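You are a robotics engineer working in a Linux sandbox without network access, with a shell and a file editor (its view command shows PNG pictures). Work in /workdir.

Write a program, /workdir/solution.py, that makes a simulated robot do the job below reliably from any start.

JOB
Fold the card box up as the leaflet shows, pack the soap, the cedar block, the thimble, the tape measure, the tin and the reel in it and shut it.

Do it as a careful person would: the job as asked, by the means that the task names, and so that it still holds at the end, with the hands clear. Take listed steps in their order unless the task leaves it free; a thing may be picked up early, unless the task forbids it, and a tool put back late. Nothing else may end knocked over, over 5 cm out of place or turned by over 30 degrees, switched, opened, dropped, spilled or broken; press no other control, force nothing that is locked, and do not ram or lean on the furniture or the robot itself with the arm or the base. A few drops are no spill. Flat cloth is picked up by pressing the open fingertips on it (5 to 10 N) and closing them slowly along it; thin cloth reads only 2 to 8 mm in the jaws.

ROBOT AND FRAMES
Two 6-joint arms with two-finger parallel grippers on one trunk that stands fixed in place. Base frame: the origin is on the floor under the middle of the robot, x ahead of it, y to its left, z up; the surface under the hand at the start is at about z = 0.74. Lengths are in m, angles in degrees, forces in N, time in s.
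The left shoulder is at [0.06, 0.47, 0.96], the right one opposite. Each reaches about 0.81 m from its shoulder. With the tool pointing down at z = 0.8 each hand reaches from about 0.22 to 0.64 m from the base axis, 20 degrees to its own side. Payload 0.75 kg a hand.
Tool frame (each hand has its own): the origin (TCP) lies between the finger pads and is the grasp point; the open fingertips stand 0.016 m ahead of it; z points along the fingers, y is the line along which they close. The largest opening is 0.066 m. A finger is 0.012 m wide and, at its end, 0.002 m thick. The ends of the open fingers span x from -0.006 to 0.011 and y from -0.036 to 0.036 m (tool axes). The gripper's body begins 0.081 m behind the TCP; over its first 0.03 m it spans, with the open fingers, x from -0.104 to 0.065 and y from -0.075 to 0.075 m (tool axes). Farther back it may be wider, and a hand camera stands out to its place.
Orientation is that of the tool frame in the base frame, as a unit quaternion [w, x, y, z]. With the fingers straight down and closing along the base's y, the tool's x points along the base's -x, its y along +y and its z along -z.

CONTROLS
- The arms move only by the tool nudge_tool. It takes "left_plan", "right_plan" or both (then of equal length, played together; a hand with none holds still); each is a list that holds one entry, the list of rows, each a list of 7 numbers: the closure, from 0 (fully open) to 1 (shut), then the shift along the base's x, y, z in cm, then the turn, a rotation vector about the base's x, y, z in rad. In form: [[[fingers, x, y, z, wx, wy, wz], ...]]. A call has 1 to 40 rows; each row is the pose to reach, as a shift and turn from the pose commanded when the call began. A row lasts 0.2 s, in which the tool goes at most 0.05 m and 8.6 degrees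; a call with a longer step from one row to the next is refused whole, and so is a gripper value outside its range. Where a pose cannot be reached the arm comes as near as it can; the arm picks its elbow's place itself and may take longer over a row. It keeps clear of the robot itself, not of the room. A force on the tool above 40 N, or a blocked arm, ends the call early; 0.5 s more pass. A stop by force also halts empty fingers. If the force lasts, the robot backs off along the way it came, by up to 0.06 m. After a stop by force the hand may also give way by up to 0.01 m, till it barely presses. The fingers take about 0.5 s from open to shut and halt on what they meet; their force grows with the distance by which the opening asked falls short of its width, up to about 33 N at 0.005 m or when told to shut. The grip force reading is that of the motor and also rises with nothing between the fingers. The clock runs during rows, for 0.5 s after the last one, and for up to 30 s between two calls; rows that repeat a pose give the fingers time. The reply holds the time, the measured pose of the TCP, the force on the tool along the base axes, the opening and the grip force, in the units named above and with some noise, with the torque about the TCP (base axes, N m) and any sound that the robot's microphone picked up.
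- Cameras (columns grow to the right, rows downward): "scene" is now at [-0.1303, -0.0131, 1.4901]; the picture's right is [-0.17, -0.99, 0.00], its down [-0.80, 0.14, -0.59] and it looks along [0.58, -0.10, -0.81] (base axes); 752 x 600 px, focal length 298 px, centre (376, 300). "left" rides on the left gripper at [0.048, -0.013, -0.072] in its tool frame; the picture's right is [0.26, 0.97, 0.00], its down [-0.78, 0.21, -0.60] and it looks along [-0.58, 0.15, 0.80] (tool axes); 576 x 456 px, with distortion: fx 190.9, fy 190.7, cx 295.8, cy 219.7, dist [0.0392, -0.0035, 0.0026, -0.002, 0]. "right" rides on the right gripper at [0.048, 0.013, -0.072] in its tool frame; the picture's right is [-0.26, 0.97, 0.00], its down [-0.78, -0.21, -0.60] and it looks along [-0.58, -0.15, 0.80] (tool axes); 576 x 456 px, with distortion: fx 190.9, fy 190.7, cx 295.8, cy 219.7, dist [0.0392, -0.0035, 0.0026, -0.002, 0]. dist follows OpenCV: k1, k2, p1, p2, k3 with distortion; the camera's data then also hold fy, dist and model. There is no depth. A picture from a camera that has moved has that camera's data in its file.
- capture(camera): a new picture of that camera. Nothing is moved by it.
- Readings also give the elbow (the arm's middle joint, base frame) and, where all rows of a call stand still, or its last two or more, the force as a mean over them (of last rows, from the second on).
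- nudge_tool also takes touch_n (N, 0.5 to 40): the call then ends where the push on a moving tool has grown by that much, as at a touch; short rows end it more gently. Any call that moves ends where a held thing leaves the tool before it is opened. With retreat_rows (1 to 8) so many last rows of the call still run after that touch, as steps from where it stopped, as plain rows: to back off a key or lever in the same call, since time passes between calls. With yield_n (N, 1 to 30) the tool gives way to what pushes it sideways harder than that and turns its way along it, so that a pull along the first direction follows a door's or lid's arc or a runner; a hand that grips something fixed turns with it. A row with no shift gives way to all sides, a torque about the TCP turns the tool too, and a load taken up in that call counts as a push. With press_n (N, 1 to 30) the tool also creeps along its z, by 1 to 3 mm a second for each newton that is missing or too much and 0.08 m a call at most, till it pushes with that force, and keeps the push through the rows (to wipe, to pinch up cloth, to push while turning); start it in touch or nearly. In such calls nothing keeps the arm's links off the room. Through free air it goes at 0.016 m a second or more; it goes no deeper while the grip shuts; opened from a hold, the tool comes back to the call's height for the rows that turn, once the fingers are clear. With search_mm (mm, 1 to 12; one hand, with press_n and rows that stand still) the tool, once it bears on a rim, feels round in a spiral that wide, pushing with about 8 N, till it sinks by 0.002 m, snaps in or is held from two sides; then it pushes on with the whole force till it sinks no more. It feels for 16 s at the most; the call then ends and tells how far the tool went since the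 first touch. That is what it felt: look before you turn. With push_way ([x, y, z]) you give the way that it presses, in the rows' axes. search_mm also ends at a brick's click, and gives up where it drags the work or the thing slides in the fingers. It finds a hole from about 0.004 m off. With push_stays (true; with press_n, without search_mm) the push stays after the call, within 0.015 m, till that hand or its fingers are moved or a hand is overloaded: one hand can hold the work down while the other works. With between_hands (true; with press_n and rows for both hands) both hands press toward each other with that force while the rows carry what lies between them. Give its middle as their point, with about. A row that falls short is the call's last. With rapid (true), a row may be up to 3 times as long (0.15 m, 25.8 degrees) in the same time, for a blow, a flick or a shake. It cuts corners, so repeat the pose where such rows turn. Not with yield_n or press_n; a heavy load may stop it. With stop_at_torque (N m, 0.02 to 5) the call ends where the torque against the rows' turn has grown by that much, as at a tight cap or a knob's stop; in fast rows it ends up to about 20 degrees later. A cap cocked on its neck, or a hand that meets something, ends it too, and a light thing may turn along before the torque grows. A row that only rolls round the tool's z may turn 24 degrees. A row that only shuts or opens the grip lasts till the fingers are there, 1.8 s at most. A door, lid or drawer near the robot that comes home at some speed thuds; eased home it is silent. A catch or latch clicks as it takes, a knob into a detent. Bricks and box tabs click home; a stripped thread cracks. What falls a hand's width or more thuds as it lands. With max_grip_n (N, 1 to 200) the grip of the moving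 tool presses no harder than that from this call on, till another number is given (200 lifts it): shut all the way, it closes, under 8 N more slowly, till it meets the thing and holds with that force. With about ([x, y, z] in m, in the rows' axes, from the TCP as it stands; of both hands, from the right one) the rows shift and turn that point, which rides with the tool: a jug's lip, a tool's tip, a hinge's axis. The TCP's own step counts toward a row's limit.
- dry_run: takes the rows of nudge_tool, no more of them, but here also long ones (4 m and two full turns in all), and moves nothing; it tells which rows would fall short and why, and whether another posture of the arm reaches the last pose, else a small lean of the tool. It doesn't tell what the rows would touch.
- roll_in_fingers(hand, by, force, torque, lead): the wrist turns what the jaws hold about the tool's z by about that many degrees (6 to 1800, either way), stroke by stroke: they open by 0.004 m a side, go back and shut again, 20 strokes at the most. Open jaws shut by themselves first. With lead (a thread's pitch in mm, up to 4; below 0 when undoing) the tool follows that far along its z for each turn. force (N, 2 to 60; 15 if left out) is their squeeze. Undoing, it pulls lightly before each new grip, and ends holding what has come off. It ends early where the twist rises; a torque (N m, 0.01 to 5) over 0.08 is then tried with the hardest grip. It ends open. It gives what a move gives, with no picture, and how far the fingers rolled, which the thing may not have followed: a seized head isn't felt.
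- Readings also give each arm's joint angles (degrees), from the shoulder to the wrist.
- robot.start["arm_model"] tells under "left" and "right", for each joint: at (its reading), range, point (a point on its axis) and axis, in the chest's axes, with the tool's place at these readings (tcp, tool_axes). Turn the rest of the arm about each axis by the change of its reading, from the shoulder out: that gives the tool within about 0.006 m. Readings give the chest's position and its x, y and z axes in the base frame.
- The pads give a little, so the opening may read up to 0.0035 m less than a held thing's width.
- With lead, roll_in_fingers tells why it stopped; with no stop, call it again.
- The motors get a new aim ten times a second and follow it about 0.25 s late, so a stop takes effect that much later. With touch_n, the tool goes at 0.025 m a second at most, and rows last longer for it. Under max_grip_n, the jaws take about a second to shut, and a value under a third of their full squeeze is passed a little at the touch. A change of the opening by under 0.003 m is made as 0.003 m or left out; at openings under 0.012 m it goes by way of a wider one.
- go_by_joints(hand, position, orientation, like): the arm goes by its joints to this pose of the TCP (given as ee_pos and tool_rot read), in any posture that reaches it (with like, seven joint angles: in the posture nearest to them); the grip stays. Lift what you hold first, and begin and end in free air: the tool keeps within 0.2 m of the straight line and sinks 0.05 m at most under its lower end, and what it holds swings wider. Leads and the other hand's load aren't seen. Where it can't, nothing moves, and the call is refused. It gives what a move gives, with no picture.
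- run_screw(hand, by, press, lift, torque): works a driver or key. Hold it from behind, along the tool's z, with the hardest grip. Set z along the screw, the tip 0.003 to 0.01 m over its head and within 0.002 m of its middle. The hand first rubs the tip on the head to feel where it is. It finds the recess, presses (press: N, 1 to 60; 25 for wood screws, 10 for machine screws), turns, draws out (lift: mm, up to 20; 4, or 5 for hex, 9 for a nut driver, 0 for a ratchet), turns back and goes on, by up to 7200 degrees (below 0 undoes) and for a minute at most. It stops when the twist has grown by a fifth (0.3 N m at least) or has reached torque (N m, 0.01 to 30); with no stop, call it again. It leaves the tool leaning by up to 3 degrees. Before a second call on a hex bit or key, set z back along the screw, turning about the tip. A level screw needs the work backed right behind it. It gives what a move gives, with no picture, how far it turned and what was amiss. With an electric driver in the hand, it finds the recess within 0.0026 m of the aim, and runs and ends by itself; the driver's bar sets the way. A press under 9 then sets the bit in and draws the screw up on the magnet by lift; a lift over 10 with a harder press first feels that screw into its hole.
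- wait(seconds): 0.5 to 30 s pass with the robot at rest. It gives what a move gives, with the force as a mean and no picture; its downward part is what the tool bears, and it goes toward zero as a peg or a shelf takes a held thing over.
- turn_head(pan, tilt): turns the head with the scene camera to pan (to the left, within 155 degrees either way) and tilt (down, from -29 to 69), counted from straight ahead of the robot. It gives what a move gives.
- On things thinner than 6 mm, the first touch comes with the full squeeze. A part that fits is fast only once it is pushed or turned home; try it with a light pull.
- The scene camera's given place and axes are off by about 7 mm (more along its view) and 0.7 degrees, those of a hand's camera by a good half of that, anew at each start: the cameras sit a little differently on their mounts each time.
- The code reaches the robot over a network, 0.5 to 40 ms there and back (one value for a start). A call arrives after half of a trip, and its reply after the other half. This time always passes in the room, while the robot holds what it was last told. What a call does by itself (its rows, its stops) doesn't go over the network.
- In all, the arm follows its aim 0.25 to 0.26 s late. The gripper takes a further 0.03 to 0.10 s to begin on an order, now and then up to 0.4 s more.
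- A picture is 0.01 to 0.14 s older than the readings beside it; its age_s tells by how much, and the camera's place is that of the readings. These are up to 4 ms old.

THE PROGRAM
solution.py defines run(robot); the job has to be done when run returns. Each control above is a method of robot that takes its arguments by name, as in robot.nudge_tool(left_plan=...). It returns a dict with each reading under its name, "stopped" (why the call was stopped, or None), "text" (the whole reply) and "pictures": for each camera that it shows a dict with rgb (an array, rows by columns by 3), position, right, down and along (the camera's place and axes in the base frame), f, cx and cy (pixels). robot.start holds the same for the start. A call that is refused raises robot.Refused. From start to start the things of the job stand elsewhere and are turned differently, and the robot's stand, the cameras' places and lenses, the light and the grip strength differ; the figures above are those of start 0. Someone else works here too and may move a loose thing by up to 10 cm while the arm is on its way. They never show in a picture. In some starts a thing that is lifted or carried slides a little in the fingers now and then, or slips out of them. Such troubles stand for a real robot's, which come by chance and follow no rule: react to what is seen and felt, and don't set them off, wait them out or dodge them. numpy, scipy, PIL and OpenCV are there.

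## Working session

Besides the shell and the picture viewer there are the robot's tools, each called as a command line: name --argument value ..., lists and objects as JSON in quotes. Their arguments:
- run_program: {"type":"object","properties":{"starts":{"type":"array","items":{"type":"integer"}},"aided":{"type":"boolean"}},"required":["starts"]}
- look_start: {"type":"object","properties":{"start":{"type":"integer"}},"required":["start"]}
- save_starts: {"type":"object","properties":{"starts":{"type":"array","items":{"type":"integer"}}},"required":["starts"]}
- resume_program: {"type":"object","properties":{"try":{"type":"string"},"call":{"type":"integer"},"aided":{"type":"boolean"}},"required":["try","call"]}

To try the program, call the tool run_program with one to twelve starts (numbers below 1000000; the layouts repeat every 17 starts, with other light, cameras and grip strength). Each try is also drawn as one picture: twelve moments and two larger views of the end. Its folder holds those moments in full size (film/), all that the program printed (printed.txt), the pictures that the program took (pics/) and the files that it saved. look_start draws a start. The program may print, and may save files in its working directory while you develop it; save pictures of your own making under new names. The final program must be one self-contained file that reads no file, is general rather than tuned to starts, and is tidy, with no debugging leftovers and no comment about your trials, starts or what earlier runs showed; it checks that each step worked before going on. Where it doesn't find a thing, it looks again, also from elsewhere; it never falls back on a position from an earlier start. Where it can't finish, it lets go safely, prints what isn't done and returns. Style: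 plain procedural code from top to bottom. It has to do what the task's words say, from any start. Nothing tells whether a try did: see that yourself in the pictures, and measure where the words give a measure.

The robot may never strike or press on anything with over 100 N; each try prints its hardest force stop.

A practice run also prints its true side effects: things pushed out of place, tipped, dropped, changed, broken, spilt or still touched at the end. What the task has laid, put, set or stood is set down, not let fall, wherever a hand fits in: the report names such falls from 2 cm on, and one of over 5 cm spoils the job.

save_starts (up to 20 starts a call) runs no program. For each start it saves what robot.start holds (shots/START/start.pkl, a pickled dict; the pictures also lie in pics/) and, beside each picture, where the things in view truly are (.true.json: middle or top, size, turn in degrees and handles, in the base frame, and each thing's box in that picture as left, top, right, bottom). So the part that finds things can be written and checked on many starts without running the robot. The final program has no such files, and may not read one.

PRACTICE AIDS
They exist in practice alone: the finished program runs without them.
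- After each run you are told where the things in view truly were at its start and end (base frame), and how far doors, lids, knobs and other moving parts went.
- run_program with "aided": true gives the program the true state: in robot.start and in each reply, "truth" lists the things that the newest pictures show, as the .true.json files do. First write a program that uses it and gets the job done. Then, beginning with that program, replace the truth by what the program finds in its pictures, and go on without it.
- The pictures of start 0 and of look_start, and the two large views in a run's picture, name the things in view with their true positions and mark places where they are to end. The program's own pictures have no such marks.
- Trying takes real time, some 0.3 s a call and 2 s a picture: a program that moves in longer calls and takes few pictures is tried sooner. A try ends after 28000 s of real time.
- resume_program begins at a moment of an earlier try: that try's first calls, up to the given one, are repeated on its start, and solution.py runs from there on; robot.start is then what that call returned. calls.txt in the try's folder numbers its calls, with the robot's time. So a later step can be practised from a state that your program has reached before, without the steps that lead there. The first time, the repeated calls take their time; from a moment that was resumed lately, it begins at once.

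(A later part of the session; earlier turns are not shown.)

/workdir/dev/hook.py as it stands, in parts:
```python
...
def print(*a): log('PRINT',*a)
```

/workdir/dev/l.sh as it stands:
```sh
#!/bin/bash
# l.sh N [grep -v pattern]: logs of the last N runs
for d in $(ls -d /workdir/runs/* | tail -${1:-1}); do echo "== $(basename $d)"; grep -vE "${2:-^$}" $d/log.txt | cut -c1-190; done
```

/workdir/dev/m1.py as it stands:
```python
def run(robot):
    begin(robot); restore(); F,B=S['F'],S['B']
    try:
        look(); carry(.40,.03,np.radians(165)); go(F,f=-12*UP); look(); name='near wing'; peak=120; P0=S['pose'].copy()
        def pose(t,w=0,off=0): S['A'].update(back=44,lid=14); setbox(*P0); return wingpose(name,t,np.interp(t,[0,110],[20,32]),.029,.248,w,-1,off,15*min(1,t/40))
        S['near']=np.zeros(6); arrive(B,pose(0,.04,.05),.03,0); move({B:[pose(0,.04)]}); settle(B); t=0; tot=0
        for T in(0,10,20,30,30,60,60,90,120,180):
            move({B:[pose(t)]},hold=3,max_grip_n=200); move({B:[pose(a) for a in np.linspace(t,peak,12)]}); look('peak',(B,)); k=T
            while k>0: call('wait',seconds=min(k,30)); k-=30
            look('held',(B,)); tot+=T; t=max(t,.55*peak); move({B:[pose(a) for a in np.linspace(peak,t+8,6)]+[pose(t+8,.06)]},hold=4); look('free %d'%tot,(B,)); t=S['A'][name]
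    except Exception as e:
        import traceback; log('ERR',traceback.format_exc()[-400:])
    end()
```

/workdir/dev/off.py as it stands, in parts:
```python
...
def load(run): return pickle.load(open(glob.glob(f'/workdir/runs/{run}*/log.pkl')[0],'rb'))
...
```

```bash
cd /workdir; cat dev/lid.py; cat dev/fold.py
```

```text
def carry(x,y,yaw):
    h=S['clamp'][0]; a=S['A'][S['clamp'][1]]; p0=S['pose'].copy(); d=np.array([x,y,yaw])-p0; d[2]=wrap(d[2]); P=[]
    for t in np.linspace(0,1,8):
        setbox(*(p0+t*d)); P.append(wallpose(a,0,.5*UP))
    move({h:P},step=.012); settle(h)
def lidpose(back,lid,r,e,w,f=NONE,finger=1):
    R,p=panel('lid',{'back':back,'lid':lid}); c,s=cs(e)
    return grip(R@[0,r,0]+p+.002*UP,-Y*c-UP*s,UP*c-Y*s,w,X,f,finger)
def lid_up():
    F,B=S['F'],S['B']; clamp(F,'near side',-.03); carry(.41,.085,np.pi); look('carried')
    arrive(B,lidpose(0,0,.36,45,.06),gap=.002)
    move({F:[wallpose(S['rest'],0,UP,.04)]},step=.004); look('tipped',('scene',B)); log(S['T']['card box lid flap']['handles'])
    move({B:[lidpose(0,0,.303,45,.06)]},step=.008); move({F:[wallpose(S['rest'],0,-12*UP)]},step=.004); S['press']=12
    move({B:[lidpose(t,0,np.interp(t,[0,30],[.303,.28]),45,.06) for t in np.linspace(3,48,16)]}); status(B); look('half',(B,))
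    move({B:[lidpose(t,0,.28,45,.06) for t in np.linspace(51,90,14)]+[lidpose(90,t,.28,45,.06) for t in(8,16,24,32)]}); status(B); look('upright',(B,F)); call('wait',seconds=10)
    move({B:[lidpose(90,14,.28,45,.06)]+[lidpose(t,12,.28,45,.06) for t in np.linspace(85,40,8)]+[lidpose(38,10,.36,45,.06)]}); look('lid up')
def wingpose(name,t,lean,r,y,w,cam,off=0,more=0):
    s=np.sign(CREASES[name][1][0]); R,p=panel(name,{**S['A'],name:t,'back':S['A']['back']+more}); z=-R[:,1]*cs(lean)[0]-s*R[:,0]*cs(lean)[1]
    return grip(R@[s*(.0917+r),y,CARD/2]+p-off*z,z,R[:,2],w,cam*s*R[:,0],NONE,0)
def wing(name,peak=150):
    B=S['B']
    def poses(o):
        cam,lean,more=o; t0=S['A'][name]; pose=lambda t,w=0,off=0,more=more:wingpose(name,t,np.interp(t,[0,110],[lean,32]),.029,.248,w,cam,off,more*min(1,(t-t0)/40))
        return [pose(t0,.04,.05),pose(t0,.04),pose(t0)]+[pose(t) for t in np.linspace(t0,peak,21)]+[pose(t) for t in np.linspace(peak,.62*peak,6)]+[pose(.62*peak,.04,d,0) for d in(0,.06)]
    P=choose(B,[(c,l,m) for m in(15,25,0) for l in(10,20,0) for c in(-1,1)],poses); arrive(B,P[0],.03,0); move({B:P[1:2]}); settle(B); move({B:P[2:3]},hold=3,max_grip_n=200); status(B); look('gripped',(B,))
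    for a in(3,10,17):
        move({B:P[a:a+7]}); status(B); look('wing',(B,'scene'))
    call('wait',seconds=12); move({B:P[24:30]}); move({B:P[30:31]},hold=2); move({B:P[31:]}); leave(B,.04); look(name)
def flap(peak=108,final=166):
    B=S['B']
    def poses(o):
        cam,lean,less=o; t0=S['A']['flap']
        def pose(t,w=0,off=0,less=less):
            k=less*np.clip((t-t0-20)/80,0,1); R,p=panel('flap',{**S['A'],'flap':t,'back':S['A']['back']-.6*k,'lid':S['A']['lid']-.4*k}); z=-R[:,1]*cs(lean)[0]-X*cs(lean)[1]
            return grip(R@[.02,.2828+.014,CARD/2]+p-off*z,z,R[:,2],w,cam*(R[:,1]*cs(lean)[1]-X*cs(lean)[0]),NONE,0)
        return [pose(t0,.04,.04),pose(t0,.04),pose(t0)]+[pose(t) for t in np.linspace(t0,peak,15)]+[pose(t) for t in np.linspace(peak,.6*peak,6)]+[pose(.6*peak,.05,d,0) for d in(0,.05)]
    P=choose(B,[(c,l,m) for m in(35,45,55,25) for l in(20,10,30,0,40,-10,-20) for c in(-1,1)],poses); arrive(B,P[0],.03,0); move({B:P[1:2]}); settle(B); move({B:P[2:3]},hold=3,max_grip_n=200); status(B); look('gripped',(B,))
    for a in(3,8,13):
        move({B:P[a:a+5]}); status(B); look('flap',(B,'scene'))
    call('wait',seconds=12); move({B:P[18:24]}); move({B:P[24:25]},hold=2); move({B:P[25:]}); leave(B,.04); look('flap bent'); mark('flap1')
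def flap2(final=166):
    B=S['B']; b0,l0,t0=S['A']['back'],S['A']['lid'],S['A']['flap']
    def poses(lean):
        def pose(back,t,gap=0,off=0,tilt=30):
            R,p=panel('lid',{'back':back,'lid':l0}); u,n=R[:,1],R[:,2]; c,s=cs(min(tilt,(180-t)/2)); a=.03*np.array(cs(t))+.0015*np.array([cs(t)[1],-cs(t)[0]])
            z=(n*s-u*c)*cs(lean)[0]-X*cs(lean)[1]; g=(a[1]+.0015)/c
            return grip(R@[.02,.2828,CARD/2]+p+min(a[0]-g*s,-.008)*u-.0015*n-off*z-n*off*.3,z,u*s+n*c,g+gap,X)
        P=[pose(b0,t0,.03,d,20) for d in(.07,.02,0)]+[pose(b,t0,.03,0,np.interp(b,[b0,70],[20,45])) for b in np.linspace(b0,70,7)]
        return P+[pose(70,t,0,0,np.interp(t,[70,120],[45,30])) for t in np.linspace(t0,final,15)]+[pose(70,t) for t in np.linspace(final,100,5)]+[pose(b,100,.03) for b in(70,60,50,40)]+[pose(35,100,.03,.06)]
    P=choose(B,(0,10,20,-10),poses); arrive(B,P[0],.1,0); move({B:P[1:10]}); status(B); look('raised',(B,'scene'))
    for a in(10,13,16,19,22):
        move({B:P[a:a+3]}); status(B); look('flap',(B,'scene'))
    call('wait',seconds=12); move({B:P[25:]}); leave(B,.1); look('flap folded')
def wing2(name,final=172):
    B=S['B']; s=np.sign(CREASES[name][1][0]); t0=S['A'][name]
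    def poses(o):
        cam,lean,more=o; R,p=panel('lid',{**S['A'],'back':S['A']['back']+more})
        def pose(t,gap=0,off=0):
            c,sn=cs((180-t)/2); b=-s*X*c+R[:,2]*sn; z=-R[:,1]*cs(lean)[0]+b*cs(lean)[1]
            return grip(R@[s*.0917,.24,CARD/2]+p+b*.022*c-off*z,z,s*X*sn+R[:,2]*c,.054*sn+.003*c+gap,cam*b,b*2.5*(gap==0),0)
        return [pose(t0,.024,.07),pose(t0,.024),pose(t0)]+[pose(t) for t in np.linspace(t0,final,15)]+[pose(t) for t in np.linspace(final,100,5)]+[pose(100,.028),pose(100,.028,.07)]
    P=choose(B,[(c,l,0) for l in(28,25,31,23,35,20,40,12) for c in(-1,1)],poses); arrive(B,P[0],.03,0); move({B:P[1:2]}); settle(B); move({B:P[2:3]},max_grip_n=200); status(B); look('gripped',(B,))
    for a in(3,6,9,12,15):
        move({B:P[a:a+3]}); status(B); look('wing',(B,'scene'))
    call('wait',seconds=12); move({B:P[18:]}); leave(B,.04); look(name)

def shut():
    F,B=S['F'],S['B']; unclamp(F); look(); S['A']['lid']=15
    def brace(o):
        c,s=cs(o[0]); return [grip(np.array([0,y,z]),Y*c-UP*s,-Y*s-UP*c,.01,X*o[1],f) for y,z,f in((-.088,.056,NONE),(-.076,.056,NONE),(-.076,.0495,NONE),(-.076,.0495,-16*UP))]
    P=choose(F,[(e,c) for e in(45,52,38) for c in(1,-1)],brace); arrive(F,P[0],.07,0); move({F:P[1:]},step=.004); status(F); S['press']=16; look('braced')
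    def pose(back,lid,r=.135,gap=0,f=0,down=0):
        R,p=panel('lid',{'back':back,'lid':lid}); c,s=cs(np.interp(back+lid,[37,110,180],S['o'][0]))
        return grip(R@[0,.1297+r,-gap-.002]+p,-Y*c-UP*s,X,.04,(UP*c-Y*s)*S['o'][1],R[:,2]*f-UP*down,0)
    b0,l0=S['A']['back'],S['A']['lid']
    def poses(o):
        S['o']=o; return [(pose(b0,l0,gap=.015)[0]+V(0,.08,0),)+pose(b0,l0)[1:],pose(b0,l0,gap=.015)]+[pose(b,l0+8,f=1) for b in np.linspace(b0,84,7)]+[pose(84,l,np.interp(l,[30,85],[.135,.105]),f=1.5) for l in np.linspace(l0+12,86,21)]
    P=choose(B,[(e,c) for e in((20,40,70),(15,30,60),(25,50,70),(15,20,25)) for c in(1,-1)],poses)
    arrive(B,P[0],.1,0); move({B:P[:9]}); look('back up',(B,F))
    move({B:P[9:24]},step=.008); status(B); look('shut',(B,F,'scene'))
    c,s=cs(40); finger=lambda y,z:grip(np.array([0,y,z]),Y*c-UP*s,-Y*s-UP*c,0,X)
    go(F,f=NONE); move({F:[finger(-.1,.064)]},step=.006,hold=2); look('free',(B,F))
    move({B:[pose(86,78,.11,f=2)]},step=.004); status(B); look('landed',(B,F)); mark('landed')
    move({F:[finger(-.08,.063),finger(-.066,.063)[:3]+(V(0,1.5,0),)]},step=.003); status(F); look('steered',(B,F))
    for l in(81,83):
        move({B:[pose(86,l,.11,f=2)]},step=.003); status(B); status(F); look('in',(B,F))
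    move({F:[finger(-.11,.066)]},step=.01)
    mark('in')
    for l,d in((86,0),(92,0),(94,4),(94,9),(94,15)):
        move({B:[pose(86,l,.11,0,1,d)]},step=.004,hold=2); status(B); look('press',(B,F))
        if np.linalg.norm(here(B)[0]-S['aim'][B][0])>.02: raise ValueError('jam')
    mark('pressed'); call('wait',seconds=10); leave(B,.08); look('shut'); leave(F); call('wait',seconds=10); look('end')
UP=np.array([0,0,1.]); X=np.array([1.,0,0]); Y=np.array([0,1.,0]); NONE=np.zeros(3)
BODY=np.array([[x,y,z] for x in(-.104,.065) for y in(-.075,.075) for z in(-.097,-.127)])
def cs(a): a=np.radians(a); return np.cos(a),np.sin(a)
def closure(w): return float(np.clip(1-w/.066,0,1))
def grip(p,z,across,w,cam,f=NONE,finger=1):
    """box-frame pose: the fingertip at p, the other one w further along across"""
    z=unit(z); j=unit(across-z*(across@z)); x=np.cross(j,z); x=x*np.sign(x@cam)
    return W(*(p+finger*j*w/2)),frame(V(*z),V(*x)),closure(w),V(*f)
def reaches(h,poses):
    for twist in(0,np.pi):
        q=np.array([0,0,0,twist,0,0]); Q=[]
        for p,R,*_ in poses:
            q=ik(h,p-R@TIP,R,q); b=p+BODY@R.T
            if q is None or np.any(q<LIMITS[:,0]+.09) or np.any(q>LIMITS[:,1]-.08) or abs(q[4])<.25 or(Q and np.abs(q-Q[-1]).max()>2): break
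            if np.any((b[:,0]<.195)&(b[:,2]<.85)) or b[:,2].min()<TABLE+.004: break
            Q.append(q)
        else:
            S['near']=Q[0]; return True
    return False
def choose(h,options,poses):
    for o in options:
        P=poses(o)
        if reaches(h,[(P[0][0]+.05*UP,P[0][1])]+P): log('   chose',o); return P
    raise ValueError('no way to reach')
def arrive(h,pose,rise=.05,gap=.006):
    p,R,g=pose[:3]
    if here(h)[0][2]<p[2]+rise: leave(h,p[2]+rise-here(h)[0][2])
    jump(h,p+rise*UP,R,near=S.pop('near',np.zeros(6))); move({h:[(p+rise*UP,R,g),(p+gap*UP,)]}); settle(h)
def leave(h,rise=.08):
    move({h:[(S['aim'][h][0]+.008*UP,None,None,NONE),(S['aim'][h][0]+rise*UP,)]})
def park(h):
    leave(h,max(.01,TABLE+.13-here(h)[0][2])); jump(h,np.array([.36,.27*SIDE[h],.97]),frame([0,-.35*SIDE[h],-1],[-.2,SIDE[h],0]))
def hold(h,x,y,press=18,tilts=(40,30,50,20),w=.04):
    a=Y*(1 if h==S['F'] else -1)
    pose,=choose(h,tilts,lambda t:[grip(np.array([x,y,CARD+.005*cs(t)[1]]),a*cs(t)[1]-UP*cs(t)[0],X,w,-a,-press*UP,0)])
    arrive(h,pose,.09); move({h:[pose]},step=.003); S['press']=press
def wallpose(angle,w,f,lift=0):
    """pose of the hand that holds a side wall; lift tips the blank so that its end far from that hand rises"""
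    h,name,y,tilt=S['clamp']; s=np.sign(CREASES[name][1][0]); a=Y*(1 if h==S['F'] else -1)
    R,p=panel(name,{**S['A'],name:angle}); c=np.array([s*.0965,-.18 if h==S['F'] else .3,0])
    Q=rot(np.cross(a,UP)*lift/.5)@rot(np.cross(-s*X,UP)*lift*3)
    return grip(Q@(R@[s*.118,y,CARD/2]+p-c)+c,Q@(a*cs(tilt)[1]-R@X*s*cs(tilt)[0]),Q@R[:,2],w,-a,f,0)
def clamp(h,name,y,tilts=(35,30,40,25,45,20)):
    def poses(tilt):
        S['clamp']=h,name,y,tilt; return [wallpose(S['A'][name],.03,NONE),wallpose(S['A'][name],0,NONE),wallpose(92,0,NONE)]
    P=choose(h,tilts,poses); arrive(h,P[0],.07,0); move({h:P[1:2]},hold=4,max_grip_n=25); status(h,'clamp'); S['rest']=S['A'][name]
def upright(press=10):
    move({S['clamp'][0]:[wallpose(92,0,-press*UP)]},step=.004,turn=3); S['press']=press
def unclamp(h):
    go(h,f=NONE); go(h,g=.55,hold=2); leave(h,.07)
def both(h,path,**k):
    other='left' if h=='right' else 'right'
    return move({h:path,other:[(None,None,None,-S['press']*UP-.7*p[3]*[1,1,0]) for p in path]},**k)
def pinch(h,name,edge,out,cam,squeeze,press,top=26):
    def pose(roll,w,d,z,f,g):
        c,s=cs(roll); p,R,_,f=grip(edge-out*d+UP*(z+.005*cs(tilt)[1]),(out*s-UP*c)*cs(tilt)[0]-cam*cs(tilt)[1],out*c+UP*s,w,cam,f); return p,R,g,f
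    for tilt in(0,3,6,9,12):
        p=pose(-5,.066,.062,.006,-3*UP,0)
        if reaches(h,[p,pose(top,.06,.06,.003,NONE,0)]): break
    else: raise ValueError('no reach for pinch')
    arrive(h,p,gap=.008); move({h:[p,pose(-5,.066,.065,.006,-2*UP,0)]},step=.002)
    d=(W(*edge)-here(h)[0])@V(*out)+.033
    move({h:[pose(-2,.066,d,.003,-press*UP,0)]},step=.002,turn=2)
    go(h,g=1,max_grip_n=squeeze,hold=4); w=S['r'][h+'_grip_width']; move({h:[pose(-4,w,d,.003,-(press+10)*UP,1)]},hold=2); status(h,'sunk'); w=S['r'][h+'_grip_width']; move({h:[pose(0,w,d,.003,-press*UP,1)]},turn=2); ws=[w]
    for a in(0,1,2,3):
        move({h:[pose(r,w,d,.003,-press*UP,1) for r in np.linspace(a,a+1,4)[1:]*top/4]}); ws.append(S['r'][h+'_grip_width']); snap(h)
        ws.append(S['T']['card box '+tname(name)]['now'])
    log('pinch',tilt,squeeze,press,round(d,4),ws); status(h); call('wait',seconds=4)
    go(h,g=closure(S['r'][h+'_grip_width']+.006),hold=1); leave(h,.05); look('pinched',(h,))
def sweep(h,crease,out,length,start,peak,lean,cam,moment=.2,dwell=14):
    def poses(tilt):
        ct,st=cs(tilt)
        def pose(t,r,f):
            c,s=cs(np.interp(t,[0,40,90],[-18,-18,0])); p=crease+r*(out*cs(t)[0]+UP*cs(t)[1])+UP*(.005*st-.001)
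            return grip(p,(out*s-UP*c)*ct+lean*st,-out*c-UP*s,.03,cam,f)
        def push(t):
            return np.interp(t,[0,15,45],[.2,.6,1])*(UP*cs(t)[0]-out*cs(t)[1])*moment/length-np.interp(t,[0,25,60],[7,5,0])*out
        arc=[pose(t,length-np.interp(t,[0,15,50],[.004,.004,.007]),push(t)) for t in np.linspace(0,peak,1+int(peak/4))]
        return [pose(0,length+.006,-1*UP),pose(0,length-.004,-3*out),pose(0,length-.004,-7*out)]+arc+[pose(peak-20,length-.007,push(peak)/3),pose(peak*.5,length-.004,NONE)]
    P=choose(h,range(0,50,5),poses)
    arrive(h,P[0]); both(h,P[:3],step=.003); both(h,P[3:-2]); status(h,'swept')
    if dwell: call('wait',seconds=dwell)
    look('peak',(h,)); both(h,P[-2:]); leave(h,.06)
def ear(h,name,peak=140):
    side,(x,y),(_,v)=CREASES[name]; s=np.sign(x)
    def poses(tilt):
        def pose(t,f):
            R,p=panel(name,{**S['A'],name:t,side:np.interp(t,[70,peak],[S['A'][side],92])})
            return grip(R@[s*.113,y+v*.04,-.002]+p,-Y*v*cs(tilt)[1]-UP*cs(tilt)[0]-.14*s*X,-s*X,.04,Y*v,R[:,2]*f)
        t0=S['A'][name]
        return [pose(t0-25,0)]+[pose(t,1.5) for t in np.linspace(t0,peak,20)]+[pose(t,0) for t in np.linspace(peak-15,peak-70,4)]
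    P=choose(h,(30,35,40,25,45,50,55,20,15),poses)
    arrive(h,P[0],.06); move({h:P[:-4]}); status(h,'ear'); call('wait',seconds=12); look('peak',(h,)); move({h:P[-4:]}); leave(h,.06)
def slide(x,y,yaw):
    F,B=S['F'],S['B']; hold(F,0,-.11,7,(25,15,35,45)); hold(B,0,.17,7,(25,15,35,45)); p0=S['pose'].copy(); d=np.array([x,y,yaw])-p0; d[2]=(d[2]+np.pi)%(2*np.pi)-np.pi
    path={h:[(np.array([*(p0+t*d)[:2],0])+Rz(t*d[2])@(S['aim'][h][0]-[*p0[:2],0]),) for t in np.linspace(.1,1,10)] for h in SIDE}
    for h in SIDE: path[h]=[(p[0],None,None,-7*UP+2*unit(path[h][-1][0]-path[h][0][0])) for p in path[h]]
    move(path,step=.008); leave(F); leave(B)
def drag(h,d):
    p=S['aim'][h][0]; u=unit(d)
    move({h:[(p,None,None,-8*UP),(p+d,None,None,-8*UP+3.5*u),(p+d,None,None,-S['press']*UP)]},step=.008)
def sides():
    F,B=S['F'],S['B']
    slide(.445,.055,np.pi); look('slid'); hold(B,0,.05,18)
    for name,s in(('near side',1),('far side',-1)):
        if s<0: drag(B,np.array([.38-S['pose'][0],.005,0])); look('dragged')
        for squeeze in(10,8,12):
            pinch(F,name,np.array([s*.145,-.062,0]),s*X,-Y,squeeze,1.3*squeeze+4)
            if S['A'][name]>3: break
        else: raise ValueError('no crack')
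        sweep(F,np.array([s*.0965,-.04,.0015]),s*X,.0485,S['A'][name],134,Y,-Y); look(name)
    leave(B)
def ears():
    F,B=S['F'],S['B']
    if S['A']['near back ear']<50:
        park(B); hold(F,0,-.06,14); drag(F,np.array([.428-S['pose'][0],-.02,0])); look()
        for n in('near','far'): ear(B,n+' back ear'); look(n)
    park(F); hold(B,0,.06,18); look()
    for n in('near','far'): ear(F,n+' front ear'); look(n)
def front():
    F,B=S['F'],S['B']; leave(B,.1); look(); clamp(B,'near side',.015); look('clamped')
    def pose(y,z,e,w,fy=0,fz=0,finger=1):
        c,s=cs(e); return grip(np.array([0,y,z]),Y*c-UP*s,Y*s+UP*c,w,X,Y*fy+UP*fz,finger)
    arrive(F,pose(-.23,.003,45,.06),gap=.002)
    move({B:[wallpose(S['rest'],0,UP,.025)]},step=.004); snap('scene'); snap(F); log([S['T']['card box '+n]['handles'] for n in('inner wall',)],S['T']['card box']['tilt'])
    move({F:[pose(-.165,.003,45,.06)]},step=.008); status(F); snap(F)
    move({B:[wallpose(S['rest'],0,-4*UP)]},step=.004); upright(); look('lowered',(F,))
    both(F,[pose(-.16,.002,45,.03,2,-1),pose(-.138,.003,45,.02,3,-1)],step=.004); status(F); look('under',(F,))
    both(F,[pose(-.14,.007,45,0,1,0)],hold=4,max_grip_n=20); status(F); look('gripped',(F,))
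    def up(t):
        e=np.interp(t,[0,40,92],[45,55,92]); c,s=cs(t)
        return pose(-.0815-.048*c-.01*cs(e)[0],.0015+.048*s+.01*cs(e)[1],e,0,5*s,5*c)
    for a in(0,30,60):
        both(F,[up(t) for t in np.linspace(a+4,a+32,8)]); status(F); look('up',(F,))
    call('wait',seconds=10); both(F,[up(t) for t in(80,70)]); go(F,g=.5,f=NONE,hold=3); leave(F,.07); look('front up')
def roll(x=-.04):
    F,B=S['F'],S['B']
    def pose(front,top,inner,r,e,w,push,fy,back=0):
        R,p=panel('inner',{'front':front,'top':top,'inner':inner}); p=R@[x,-.1365-r,-back]+p; c,s=cs(e); f=R[:,2]*push; f[1]=max(f[1],fy)
        if w<.02: w=w+(p[1]+.083)/s
        return grip(p,Y*c-UP*s,-Y*s-UP*c,w,X,f)
    f0,t0=S['A']['front'],S['A']['top']+S['A']['inner']
    P=[pose(f0,t0,0,.02,38,.045,0,0,.016)]+[pose(f,t0,0,.02,38,.045,3,0) for f in np.linspace(f0,90,5)]
    Q=[pose(90,t,10,.02,np.interp(t,[20,85],[38,60]),.056,8,7) for t in np.linspace(t0,88,10)]
    O=[pose(90,88,12,r,65,.066,6,9) for r in(.028,.038)]
    D=[pose(90,88,i,.038,np.interp(i,[10,70],[65,90]),np.interp(i,[20,50,90],[.012,.002,0]),np.interp(i,[30,80],[7,2]),np.interp(i,[15,50],[7,4])) for i in np.linspace(15,90,16)]
    arrive(F,(P[0][0]-V(0,.04,0),)+P[0][1:],.06)
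    for seg in [P,Q[:5],Q[5:],O]+[D[i:i+4] for i in range(0,16,4)]:
        both(F,seg,step=.006,max_grip_n=200); status(F); look('roll',(F,B))
    go(F,g=1,f=NONE,hold=5); status(F); look('squeezed'); mark('squeezed')
    go(F,f=-25*UP,hold=3,max_grip_n=14); status(F); look('down',(F,B))
    go(F,g=.6,f=NONE,hold=2); leave(F); look('done'); unclamp(B); look()
```

```bash
cd /workdir; ls runs | tail -4; dev/l.sh 2 'locate|chose' | cut -c1-150 | head -150
```

```text
070_start1
070_start13
071_start1
071_start13
== 071_start1
28 31s calibrated 0.414 -0.010 15.4 err -4 1 -0.6 | 
90 125s MARK clear
93 132s look l 0.98 0.415 -0.011 15.4 err -3 -0 -0.6 | 
99 140s look r 0.99 0.415 -0.009 15.4 err -3 3 -0.6 | 
105 146s look slr 0.92 0.446 0.048 9.2 err -3 2 -0.8 | 
109 148s look slr 0.90 0.449 0.054 7.0 err -4 2 -1.0 | 
113 150s look slr 0.88 0.452 0.056 5.3 err -3 0 -0.7 | 
117 152s look slr 0.88 0.453 0.057 4.2 err -3 -1 -0.8 | 
124 161s look l 0.94 0.454 0.059 4.1 err -2 2 -0.9 | 
130 180s    crack 6.5 l tip [113.4 -63.1   6.5] err [ 0.5 -1.1  0.1] F [ 3. -5. 20.] w 0.0609
132 195s    crack 9.5 l tip [112.9 -62.9   8. ] err [ 0.3 -0.9 -0. ] F [ 5. -4. 19.] w 0.0605
134 202s    crack 12 l tip [104.5 -64.5   3.5] err [-7.9 -2.5 -5.9] F [-2.  1.  8.] w 0.0
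139 209s look l 0.96 0.453 0.059 4.0 err -2 3 -1.0 | 
149 240s look sl 0.90 0.458 0.051 1.3 err -5 1 -0.7 | nS 63(61)
152 243s look l 0.99 0.460 0.048 1.4 err -3 -2 -0.6 | 
158 248s look slr 0.89 0.450 0.060 2.1 err -5 1 -0.9 | 
165 257s look l 0.95 0.453 0.061 1.8 err -2 1 -1.2 | 
177 289s look sl 0.81 0.469 0.037 -13.5 err -4 1 -0.5 | nS 66(66)
177 289s MARK near
180 292s look l 0.98 0.471 0.036 -13.7 err -2 0 -0.7 | 
188 301s look slr 0.88 0.364 0.059 -6.4 err -6 -1 -0.4 | 
192 304s look slr 0.86 0.353 0.057 -4.4 err -3 -2 0.6 | 
196 306s look slr 0.88 0.351 0.057 -4.5 err -4 -2 -0.5 | 
200 308s look slr 0.84 0.351 0.056 -3.9 err -4 -2 0.1 | 
207 317s look l 0.94 0.351 0.059 -3.9 err -3 2 -0.9 | 
215 336s    crack 6.5 l tip [-113.   -62.9    6.6] err [ 0.2 -0.9  0.2] F [-4.  3. 12.] w 0.0598
217 352s    crack 9.5 l tip [-112.4  -63.     8.1] err [ 0.6 -1.   0.1] F [-5.  1. 12.] w 0.0595
219 359s    crack 12 l tip [-112.1  -63.1    9.5] err [ 0.7 -1.1  0.2] F [-4.  2. 14.] w 0.0592
224 368s look l 0.84 0.352 0.058 -3.7 err -1 1 -0.7 | 
235 399s look sl 0.90 0.348 0.060 -2.3 err -3 2 -0.3 | fS 80?
235 399s MARK far
238 402s look l 0.98 0.348 0.059 -2.5 err -3 1 -0.5 | 
244 408s look slr 0.96 0.402 0.022 -7.2 err -4 -1 -0.2 | 
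248 411s look slr 0.86 0.412 0.019 -5.2 err -1 -1 0.8 | 
252 413s look slr 0.85 0.412 0.019 -5.4 err -1 -1 0.6 | 
256 416s look slr 0.88 0.411 0.019 -5.7 err -2 -1 0.3 | 
263 424s look r 0.97 0.408 0.021 -5.6 err -4 1 -0.6 | 
272 450s look sr 0.96 0.408 0.023 -5.5 err -4 2 -0.5 | nS 65(62) nBE 94(85)
276 455s look r 0.97 0.408 0.023 -5.6 err -4 2 -0.6 | nBE 94(85)
283 460s look slr 0.94 0.413 0.019 -5.0 err -5 -1 -0.0 | nBE 94(85)
287 462s look slr 0.93 0.414 0.020 -3.7 err -5 -2 0.3 | nBE 94(85)
291 465s look slr 0.92 0.415 0.021 -3.2 err -5 -2 -0.2 | nBE 94(85)
295 467s look slr 0.92 0.415 0.021 -2.8 err -5 -3 0.2 | nBE 94(85)
302 475s look r 0.96 0.417 0.027 -2.8 err -3 3 -0.8 | 
312 502s look sr 0.90 0.415 0.027 -2.7 err -4 3 0.3 | nBE 94(85) fS 73(71) fBE 88?
315 506s look r 0.91 0.415 0.027 -2.9 err -4 3 0.1 | nBE 94(85)
325 517s look l 0.88 0.416 0.026 -3.0 err -3 2 -0.0 | nBE 94(85)
334 543s look sl 0.98 0.415 0.023 -3.2 err -4 -1 -0.2 | nS 65(65) nFE 85(84) nBE 94(85)
337 547s look l 0.98 0.416 0.023 -3.2 err -3 -1 -0.2 | nBE 94(85)
344 553s look slr 0.91 0.414 0.025 -2.5 err -4 1 -0.5 | nBE 94(85)
351 561s look l 0.95 0.416 0.022 -2.6 err -2 -1 -0.6 | nBE 94(85)
361 588s look sl 0.97 0.414 0.021 -2.5 err -4 -1 -0.5 | nBE 94(85) fS 73(72) fFE 85(86)
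361 588s MARK ears
363 592s PRINT fold_front: the right hand finds no way to reach its work
368 595s look sl 0.99 0.413 0.020 -2.4 err -4 -1 -0.4 | front 2(0)
371 601s look r 0.90 0.413 0.023 -2.4 err -4 2 -0.4 | nBE 94(85)
379 611s PRINT fold_front: the right hand finds no way to reach its work
384 614s look sl 0.98 0.408 0.018 -2.8 err -4 -1 -0.8 | front 2(0)
387 617s look l 0.99 0.409 0.019 -2.9 err -3 -0 -0.9 | 
396 628s look r 0.87 0.409 0.021 -2.9 err -3 2 0.1 | nBE 94(85)
402 632s look slr 0.86 0.414 0.019 -2.3 err -4 -0 -0.3 | nBE 94(84)
407 640s PRINT fold_front: the right hand finds no way to reach its work
412 645s look sl 0.99 0.417 0.017 -1.8 err -4 -1 -0.8 | front 2(0)
415 650s look r 0.95 0.417 0.020 -1.5 err -4 2 -0.5 | nBE 94(84)
422 659s PRINT fold_front: the right hand finds no way to reach its work
427 662s look sl 0.98 0.413 0.016 -1.8 err -4 -1 0.2 | front 2(0)
430 668s look r 0.80 0.413 0.019 -1.8 err -4 2 0.2 | nBE 94(84)
437 677s PRINT fold_front: the right hand finds no way to reach its work
442 680s look sl 0.99 0.407 0.018 -2.1 err -4 -0 -0.1 | front 2(0)
442 680s l('capture',camera='scene'); report('rolled',D['n']-1,[]); mark('rolled')
                  ~~~~~~~^^^^^^^^^^^^^^^^^^^^^^^^^^^^^^^^
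  File "solution.py", line 1344, in achieve
    raise RuntimeError(' '.join([step.__name__, *arguments]) + ' did not succeed')
RuntimeError: fold_front did not succeed

442 680s 1148.599273443222
== 071_start13
28 31s calibrated 0.455 0.070 -14.1 err 8 -5 -0.1 | 
88 122s MARK clear
91 128s look l 0.99 0.455 0.069 -14.2 err 8 -6 -0.2 | 
98 137s look r 0.98 0.457 0.071 -14.1 err 10 -3 -0.1 | 
105 142s look slr 0.85 0.452 0.064 -8.6 err 10 -4 2.4 | 
109 144s look slr 0.94 0.450 0.062 -9.4 err 8 -3 0.6 | 
113 147s look slr 0.95 0.451 0.061 -9.6 err 9 -4 0.4 | 
117 149s look slr 0.96 0.451 0.061 -9.4 err 8 -4 -0.4 | 
124 158s look l 0.62 0.451 0.060 -9.8 err 10 -3 0.2 | 
131 177s    crack 6.5 l tip [112.6 -60.8   6.7] err [-0.1  1.2  0.1] F [ 6. -2. 19.] w 0.0624
133 193s    crack 9.5 l tip [112.  -60.5   8.3] err [-0.4  1.5  0.1] F [ 4. -3. 19.] w 0.0616
135 200s    crack 12 l tip [105.2 -65.2   3. ] err [-7.  -3.2 -6.6] F [-4.  2.  7.] w 0.0
140 207s look l 0.69 0.451 0.061 -10.1 err 10 -2 -0.1 | 
150 238s look sl 0.91 0.454 0.059 -12.2 err 8 -2 -0.2 | nS 79(79)
150 238s MARK near
153 241s look l -1.00 0.456 0.056 -12.4 err 10 -5 -0.4 | 
153 241s PRINT fold_side: the box is not as expected
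164 258s look sl 0.93 0.451 0.056 -12.4 err 9 -4 -0.4 | fS 1(0)
167 263s look l 0.99 0.450 0.055 -12.5 err 8 -5 -0.5 | 
173 271s look r -1.00 0.453 0.058 -12.3 err 10 -1 -0.3 | 
173 271s PRINT fold_side: the box is not as expected
184 285s look sl 0.93 0.450 0.055 -12.2 err 9 -4 -0.2 | fS 1(0)
187 288s look l 0.83 0.451 0.052 -12.2 err 10 -7 -0.2 | 
194 295s look r 0.50 0.452 0.056 -12.2 err 10 -2 -0.2 | 
204 304s look slr 0.88 0.376 0.058 -6.6 err 5 -4 0.4 | 
208 306s look slr 0.88 0.359 0.058 -5.1 err 8 -5 -0.1 | 
212 308s look slr 0.90 0.355 0.061 -4.1 err 8 -2 -0.1 | 
216 311s look slr 0.87 0.354 0.060 -3.7 err 8 -2 0.3 | 
223 320s look l 0.78 0.355 0.058 -3.9 err 10 -3 0.1 | 
230 339s    crack 6.5 l tip [-111.8  -64.3    6.3] err [ 0.  -2.3 -0.2] F [-3.  1. 12.] w 0.0616
232 354s    crack 9.5 l tip [-98.1 -58.6   2.7] err [13.5  3.4 -5.4] F [ 4. -1.  9.] w 0.0
237 361s look l 0.82 0.355 0.058 -4.1 err 9 -3 -0.1 | 
248 393s look sl 0.86 0.353 0.058 -2.5 err 9 -4 -0.5 | fS 76?
248 393s MARK far
251 397s look l -1.00 0.354 0.061 -2.9 err 10 -1 -0.9 | 
251 397s PRINT fold_ear: the box is not as expected
262 412s look sl 0.92 0.349 0.057 -2.5 err 9 -4 -0.5 | nBE -3? fS 76(0)
265 415s look l -1.00 0.351 0.055 -2.4 err 11 -6 -0.4 | fS 76(0)
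265 415s PRINT fold_ear: the box is not as expected
272 423s look sl 0.93 0.349 0.057 -2.5 err 9 -4 -0.5 | nBE -4? fS 76(0)
275 426s look l -1.00 0.351 0.057 -2.3 err 11 -4 -0.3 | fS 76(0)
275 426s PRINT fold_ear: the box is not as expected
282 433s look sl 0.91 0.349 0.057 -2.5 err 9 -4 -0.5 | nBE -3? fS 76(0)
285 437s look l -1.00 0.352 0.057 -2.2 err 12 -4 -0.2 | fS 76(0)
285 437s PRINT fold_ear: the box is not as expected
292 444s look sl 0.93 0.349 0.057 -2.5 err 9 -4 -0.5 | nBE -3? fS 76(0)
295 447s look l -1.00 0.351 0.056 -2.4 err 11 -5 -0.4 | fS 76(0)
295 447s PRINT fold_ear: the box is not as expected
302 455s look sl 0.91 0.350 0.057 -2.5 err 10 -4 -0.5 | nBE -4? fS 76(0)
302 455s n:70})
                                                                               ~~~~~~~^^^^^^^^^^^^^^^^^^^^^^^^^^
  File "solution.py", line 1344, in achieve
    raise RuntimeError(' '.join([step.__name__, *arguments]) + ' did not succeed')
RuntimeError: fold_ear near back ear did not succeed

302 455s 693.3449084758759
```

```bash
cd /workdir; cat dev/sim.py dev/region.py /tmp/m1.py dev/off.py; python3 - <<'E'
import pickle,numpy as np
L=pickle.load(open('/tmp/lay.pkl','rb'))
print(type(L)); 
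for k in (L if isinstance(L,dict) else range(len(L))):
    print(k,str(L[k])[:400].replace('\n',' '))
    if k>1: break
E
```

```text
# a robot without physics that moves as told: for reach checks and syntax
exec(open('/workdir/dev/off.py').read())
class Mock:
    class Refused(Exception): pass
    def __init__(s):
        s.q={h:np.radians([45,8,85,0,88,45.]) for h in SIDE}; s.g={h:0. for h in SIDE}; s.t=0; s.calls=0; s.w=.002; s.start=s.reply()
    def reply(s):
        r=dict(clock=s.t,text='',stopped=None); s.calls+=1
        for h in SIDE:
            p,R=chain(h,s.q[h])[:2]; x,y,z,w=Rotation.from_matrix(R).as_quat()
            r.update({h+'_ee_pos':p,h+'_tool_rot':[w,x,y,z],h+'_joint angles':np.degrees(np.insert(s.q[h],2,0)),h+'_force':[0,0,0],h+'_grip_width':max(s.w or 0,.066*(1-s.g[h]))})
        return r
    def go_by_joints(s,hand,position,orientation,like): s.q[hand]=np.radians(np.delete(like,2)); s.t+=2.5; return s.reply()
    def nudge_tool(s,**k):
        for h in SIDE:
            if h+'_plan' in k:
                p,R=chain(h,s.q[h])[:2]; last=np.zeros(7); n=len(k[h+'_plan'][0])
                for w in np.array(k[h+'_plan'][0]):
                    if np.linalg.norm(w[1:4]-last[1:4])>5 or np.linalg.norm(rotvec(rot(w[4:])@rot(last[4:]).T))>.15: raise s.Refused('row too long %s'%(w-last))
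                    last=w; Q=rot(w[4:])@R; s.q[h]=inverse(h,p+w[1:4]/100+Q@TIP,Q,s.q[h]); s.g[h]=w[0]
                    if s.q[h] is None: raise s.Refused('beyond reach')
        s.t+=.5+.2*n; return s.reply()
    def wait(s,seconds): s.t+=seconds; return s.reply()
def settle(*a,**k): pass
def take(c): return None
def look(c,e={}): S['state'].update(e); return 1
def status(*a): pass
def log(*a): pass
def mark(*a): pass
def setup(pose,fh='left',edge=.25,leaflet=.68,**A):
    begin(Mock()); S.update(front=fh,lid=OTHER[fh],edge=edge,leaflet=leaflet,ends=(-.6,.5)); S['state'].update({k.replace('_',' '):v for k,v in A.items()},pose=np.array(pose,float))
    for h in SIDE: resume(h); stand_back(h)
exec(open('/workdir/dev/sim.py').read())
import traceback
class Done(Exception): pass
def slide(*a): pass
def tow(*a): pass
def clamp(*a): pass
def press_wall(*a): pass
def approach(hand,options,poses,gap=0,straight=.05): raise Done(choose(hand,options,poses,straight)[0])
def region(tag,f,xs,ys,turns=(-2.5,2.5),leafs=(.606,.70),**A):
    print(tag,'  y:',' '.join('%5.3f'%y for y in ys))
    for x in xs:
        row=[]
        for y in ys:
            c=''
            for leaf in leafs:
                n=0
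                for t in turns:
                    setup([x,y,t],leaflet=leaf,**A)
                    try: f()
                    except Done: n+=1
                    except RuntimeError: pass
                c+=str(n)
            row.append('%5s'%c)
        print('   x %.3f'%x,' '*len(tag[5:]),' '.join(row))
exec(open('/workdir/dev/sim.py').read())
import collections,traceback
rng=np.random.default_rng(int(sys.argv[1])); C=collections.Counter(); _choose=choose; picks=collections.defaultdict(collections.Counter)
def choose(h,o,p,*a):
    r=_choose(h,o,p,*a); picks[p.__qualname__.split('.')[0]+cur][r[0]]+=1; return r
def look(c,e={}):
    S['state'].update({k:v+rng.normal()*3 for k,v in e.items()})
    if len(c)==3: S['state']['pose']=S['state']['pose']+rng.uniform(-1,1,3)*[.0069,.012,2.9]
_w=width
def width(h): return .062 if 'crack' in ''.join(f.name for f in traceback.extract_stack()) else .009 if 'roll_wall' in traceback.extract_stack()[-2].name else _w(h)
for f in sorted(glob.glob('/workdir/shots/*/start.pkl'))[:20]:
    T={t['name']:t for t in json.load(open(glob.glob(f[:-9]+'pics/*scene.true.json')[0]))} if 0 else None
LAY=pickle.load(open('/tmp/lay.pkl','rb'))
for st,(pose,front,edge,leaf) in LAY.items():
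    setup(pose,front,edge,leaf)
    for k in SIDE: S['state'][k]=rng.normal(size=6)*np.radians([.6,.3,.3,2.5,2,3])
    for h in SIDE: resume(h)
    try:
        for e in ENDS: cur=e; fold_side(e)
        for n in('near back ear','far back ear','near front ear','far front ear'): cur=n; fold_ear(n)
        cur='front'; fold_front(); cur='roll'; roll_wall(); print(st,'ok %.0f s %d calls'%(S['robot'].t,S['robot'].calls))
    except RuntimeError as e: print(st,cur,e,traceback.extract_tb(e.__traceback__)[2].name,S['state']['pose'],edge,leaf)
for k,v in picks.items(): print(k,dict(v))
# offline helpers: load the sources, feed logged pictures
import sys,glob,pickle,time,json,numpy as np
np.set_printoptions(precision=3,suppress=True,linewidth=200)
for f in sorted(glob.glob('/workdir/src/[1-8]_*.py')): exec(compile(open(f).read(),f,'exec'))
class Feed:
    class Refused(Exception): pass
    def capture(s,camera): return dict(text='',pictures={camera:s.pic})
FEED=Feed()
def fresh():
    S.clear(); S.update(robot=FEED,clicks=0,tint={},mounts={},spots={},front='left',edge=.24,leaflet=.68,state={**{n:0. for n in CREASES},**{k:np.zeros(6) for k in('left','right','left mount','right mount','scene mount')},'pose':np.array([.4,0,0.])})
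def feed(e):
    FEED.pic=e['pic']; S['reply']=e['r']; return take(e['cam'])
TN={'front':'front wall','top':'wall top','inner':'inner wall','back':'back wall','lid':'lid','flap':'lid flap'}
def tname(n):
    if n in TN: return 'card box '+TN[n]
    near='right' if S['front']=='left' else 'left'
    return 'card box '+n.replace('near',near).replace('far',OTHER[near]).replace('wing','lid wing')
def truestate(T,st):
    st=dict(st); b=T['card box']; m=SIDE[S['front']]
    st['pose']=np.array([b['centre'][0],m*b['centre'][1],m*((b['yaw']+(0 if m>0 else 180))%360-180)])
    for n in CREASES:
        if tname(n) in T: st[n]=T[tname(n)]['now']
    return st
def draw(view,pic,state,scale=1):
    im=(255*(pic['rgb']/255.)**.75).astype(np.uint8); im=cv2.resize(im,None,fx=scale,fy=scale,interpolation=cv2.INTER_CUBIC); e=visible_edges(view,state)
    for p,f in zip(e['pixel'],e['free']): cv2.circle(im,tuple(((p+.5)*scale-.5).round().astype(int).tolist()),1,(255,0,0) if f else (0,80,255),-1)
    return im
def sheet(ims,cols,size=(576,456)):
    ims=[cv2.resize(i,size,interpolation=cv2.INTER_AREA) for i in ims]; ims+=[0*ims[0]]*(-len(ims)%cols)
    cv2.imwrite('/workdir/dev/v.png',np.vstack([np.hstack(ims[k:k+cols]) for k in range(0,len(ims),cols)])[...,::-1])
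def load(run): return pickle.load(open(glob.glob(f'/workdir/runs/{run}*/log.pkl')[0],'rb'))
def dv(run): return [pickle.load(open(f,'rb')) for f in sorted(glob.glob(f'/workdir/runs/{run}*/dv/*.pkl'))]
def dv1(run,n):
    f=min(glob.glob(f'/workdir/runs/{run}*/dv/*.pkl'),key=lambda f:abs(int(f[-8:-4])-n)); return pickle.load(open(f,'rb'))
def adopt(e): S.update(e['S']); S['state']=dict(S['state']); S['robot']=FEED
def dv(run): return [pickle.load(open(f,'rb')) for f in sorted(glob.glob(f'/workdir/runs/{run}/dv/*.pkl'))]
def dv1(run,n):
    f=min(glob.glob(f'/workdir/runs/{run}/dv/*.pkl'),key=lambda f:abs(int(f[-8:-4])-n)); return pickle.load(open(f,'rb'))
<class 'dict'>
0 (array([  0.43310172,   0.05695704, -36.29278115]), 'left', np.float64(0.24300000000000005), np.float64(0.6420000000000003))
1 (array([ 4.20226069e-01, -1.02127773e-02,  1.55194680e+01]), 'left', np.float64(0.24900000000000005), np.float64(0.6690000000000005))
2 (array([4.05282795e-01, 5.16510287e-03, 1.76732028e+01]), 'left', np.float64(0.23400000000000004), np.float64(0.6750000000000005))
```

```bash
cd /workdir; python3 - <<'E'
import pickle,numpy as np,json,glob
L=pickle.load(open('/tmp/lay.pkl','rb'))
for k,(p,f,e,l) in L.items():
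    g=glob.glob(f'shots/{k}/pics/*scene.true.json')
    T=json.load(open(g[0])); T=T if isinstance(T,list) else T.get('things',T)
    T={t['name']:t for t in T}
    print(k,np.round(p,2),f[0],'%.3f %.3f'%(e,l),' '.join('%s %.2f,%.2f'%(n[:3],*T[n]['centre'][:2]) for n in('soap','reel','tin','cedar block','tape measure','thimble') if n in T))
E
cp -r src /tmp/src_071
```

```text
0 [  0.43   0.06 -36.29] l 0.243 0.642 soa 0.53,0.33 ree 0.57,0.26 tin 0.45,0.26 ced 0.47,-0.37 tap 0.52,-0.26 thi 0.72,-0.42
1 [ 4.200e-01 -1.000e-02  1.552e+01] l 0.249 0.669 soa 0.49,0.22 ree 0.34,0.23 tin 0.65,0.12 ced 0.42,-0.49 tap 0.54,-0.48 thi 0.30,-0.31
2 [4.100e-01 1.000e-02 1.767e+01] l 0.234 0.675 soa 0.31,0.28 ree 0.48,0.30 tin 0.42,0.29 ced 0.54,-0.47 tap 0.34,-0.44 thi 0.64,-0.10
3 [ 0.47  0.05 -9.77] l 0.252 0.654 soa 0.33,0.25 ree 0.50,0.27 tin 0.58,0.31 ced 0.47,-0.36 tap 0.30,-0.33 thi 0.67,-0.25
4 [ 0.47  0.02 -4.51] l 0.237 0.678 soa 0.32,0.27 ree 0.52,0.27 tin 0.63,0.26 ced 0.61,-0.36 tap 0.32,-0.37 thi 0.28,-0.29
5 [ 0.35 -0.08 31.87] l 0.225 0.627 soa 0.50,0.24 ree 0.25,0.34 tin 0.52,0.33 ced 0.27,-0.31 tap 0.60,-0.38 thi 0.37,-0.46
6 [  0.45   0.09 -11.36] r 0.279 0.666 soa 0.43,0.32 ree 0.34,0.31 tin 0.39,0.41 ced 0.62,-0.49 tap 0.70,-0.36 thi 0.49,-0.32
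7 [0.46 0.01 6.42] l 0.246 0.684 soa 0.57,0.32 ree 0.38,0.35 tin 0.46,0.27 ced 0.40,-0.36 tap 0.28,-0.29 thi 0.61,-0.43
8 [  0.48   0.   -14.49] l 0.276 0.711 soa 0.41,0.37 ree 0.52,0.27 tin 0.34,0.28 ced 0.58,-0.46 tap 0.62,-0.27 thi 0.53,-0.42
9 [ 0.48 -0.01 -8.6 ] l 0.324 0.729 soa 0.47,0.28 ree 0.55,0.23 tin 0.65,0.23 ced 0.65,-0.23 tap 0.60,-0.39 thi 0.51,-0.42
10 [ 0.38  0.03 19.82] l 0.240 0.663 soa 0.29,0.29 ree 0.64,0.37 tin 0.43,0.29 ced 0.33,-0.47 tap 0.55,-0.45 thi 0.62,-0.39
11 [0.44 0.03 3.93] r 0.273 0.717 soa 0.57,0.42 ree 0.53,0.33 tin 0.74,0.34 ced 0.35,-0.34 tap 0.63,-0.29 thi 0.63,-0.06
12 [ 0.43  0.07 -2.12] l 0.291 0.717 soa 0.36,0.34 ree 0.63,0.41 tin 0.34,0.42 ced 0.57,-0.32 tap 0.49,-0.32 thi 0.62,-0.19
13 [  0.45   0.07 -14.35] l 0.237 0.699 soa 0.51,0.41 ree 0.64,0.09 tin 0.29,0.39 ced 0.36,-0.33 tap 0.70,-0.30 thi 0.53,-0.26
14 [ 0.38  0.02 13.53] l 0.225 0.609 soa 0.44,0.38 ree 0.38,0.33 tin 0.59,0.35 ced 0.31,-0.43 tap 0.45,-0.45 thi 0.35,-0.34
15 [  0.4   -0.03 -19.31] l 0.210 0.606 soa 0.34,0.28 ree 0.53,0.25 tin 0.46,0.41 ced 0.55,-0.34 tap 0.31,-0.45 thi 0.47,-0.43
16 [ 0.4   0.09 -1.27] l 0.216 0.630 soa 0.24,0.25 ree 0.31,0.43 tin 0.56,0.28 ced 0.33,-0.38 tap 0.49,-0.34 thi 0.47,-0.28
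```

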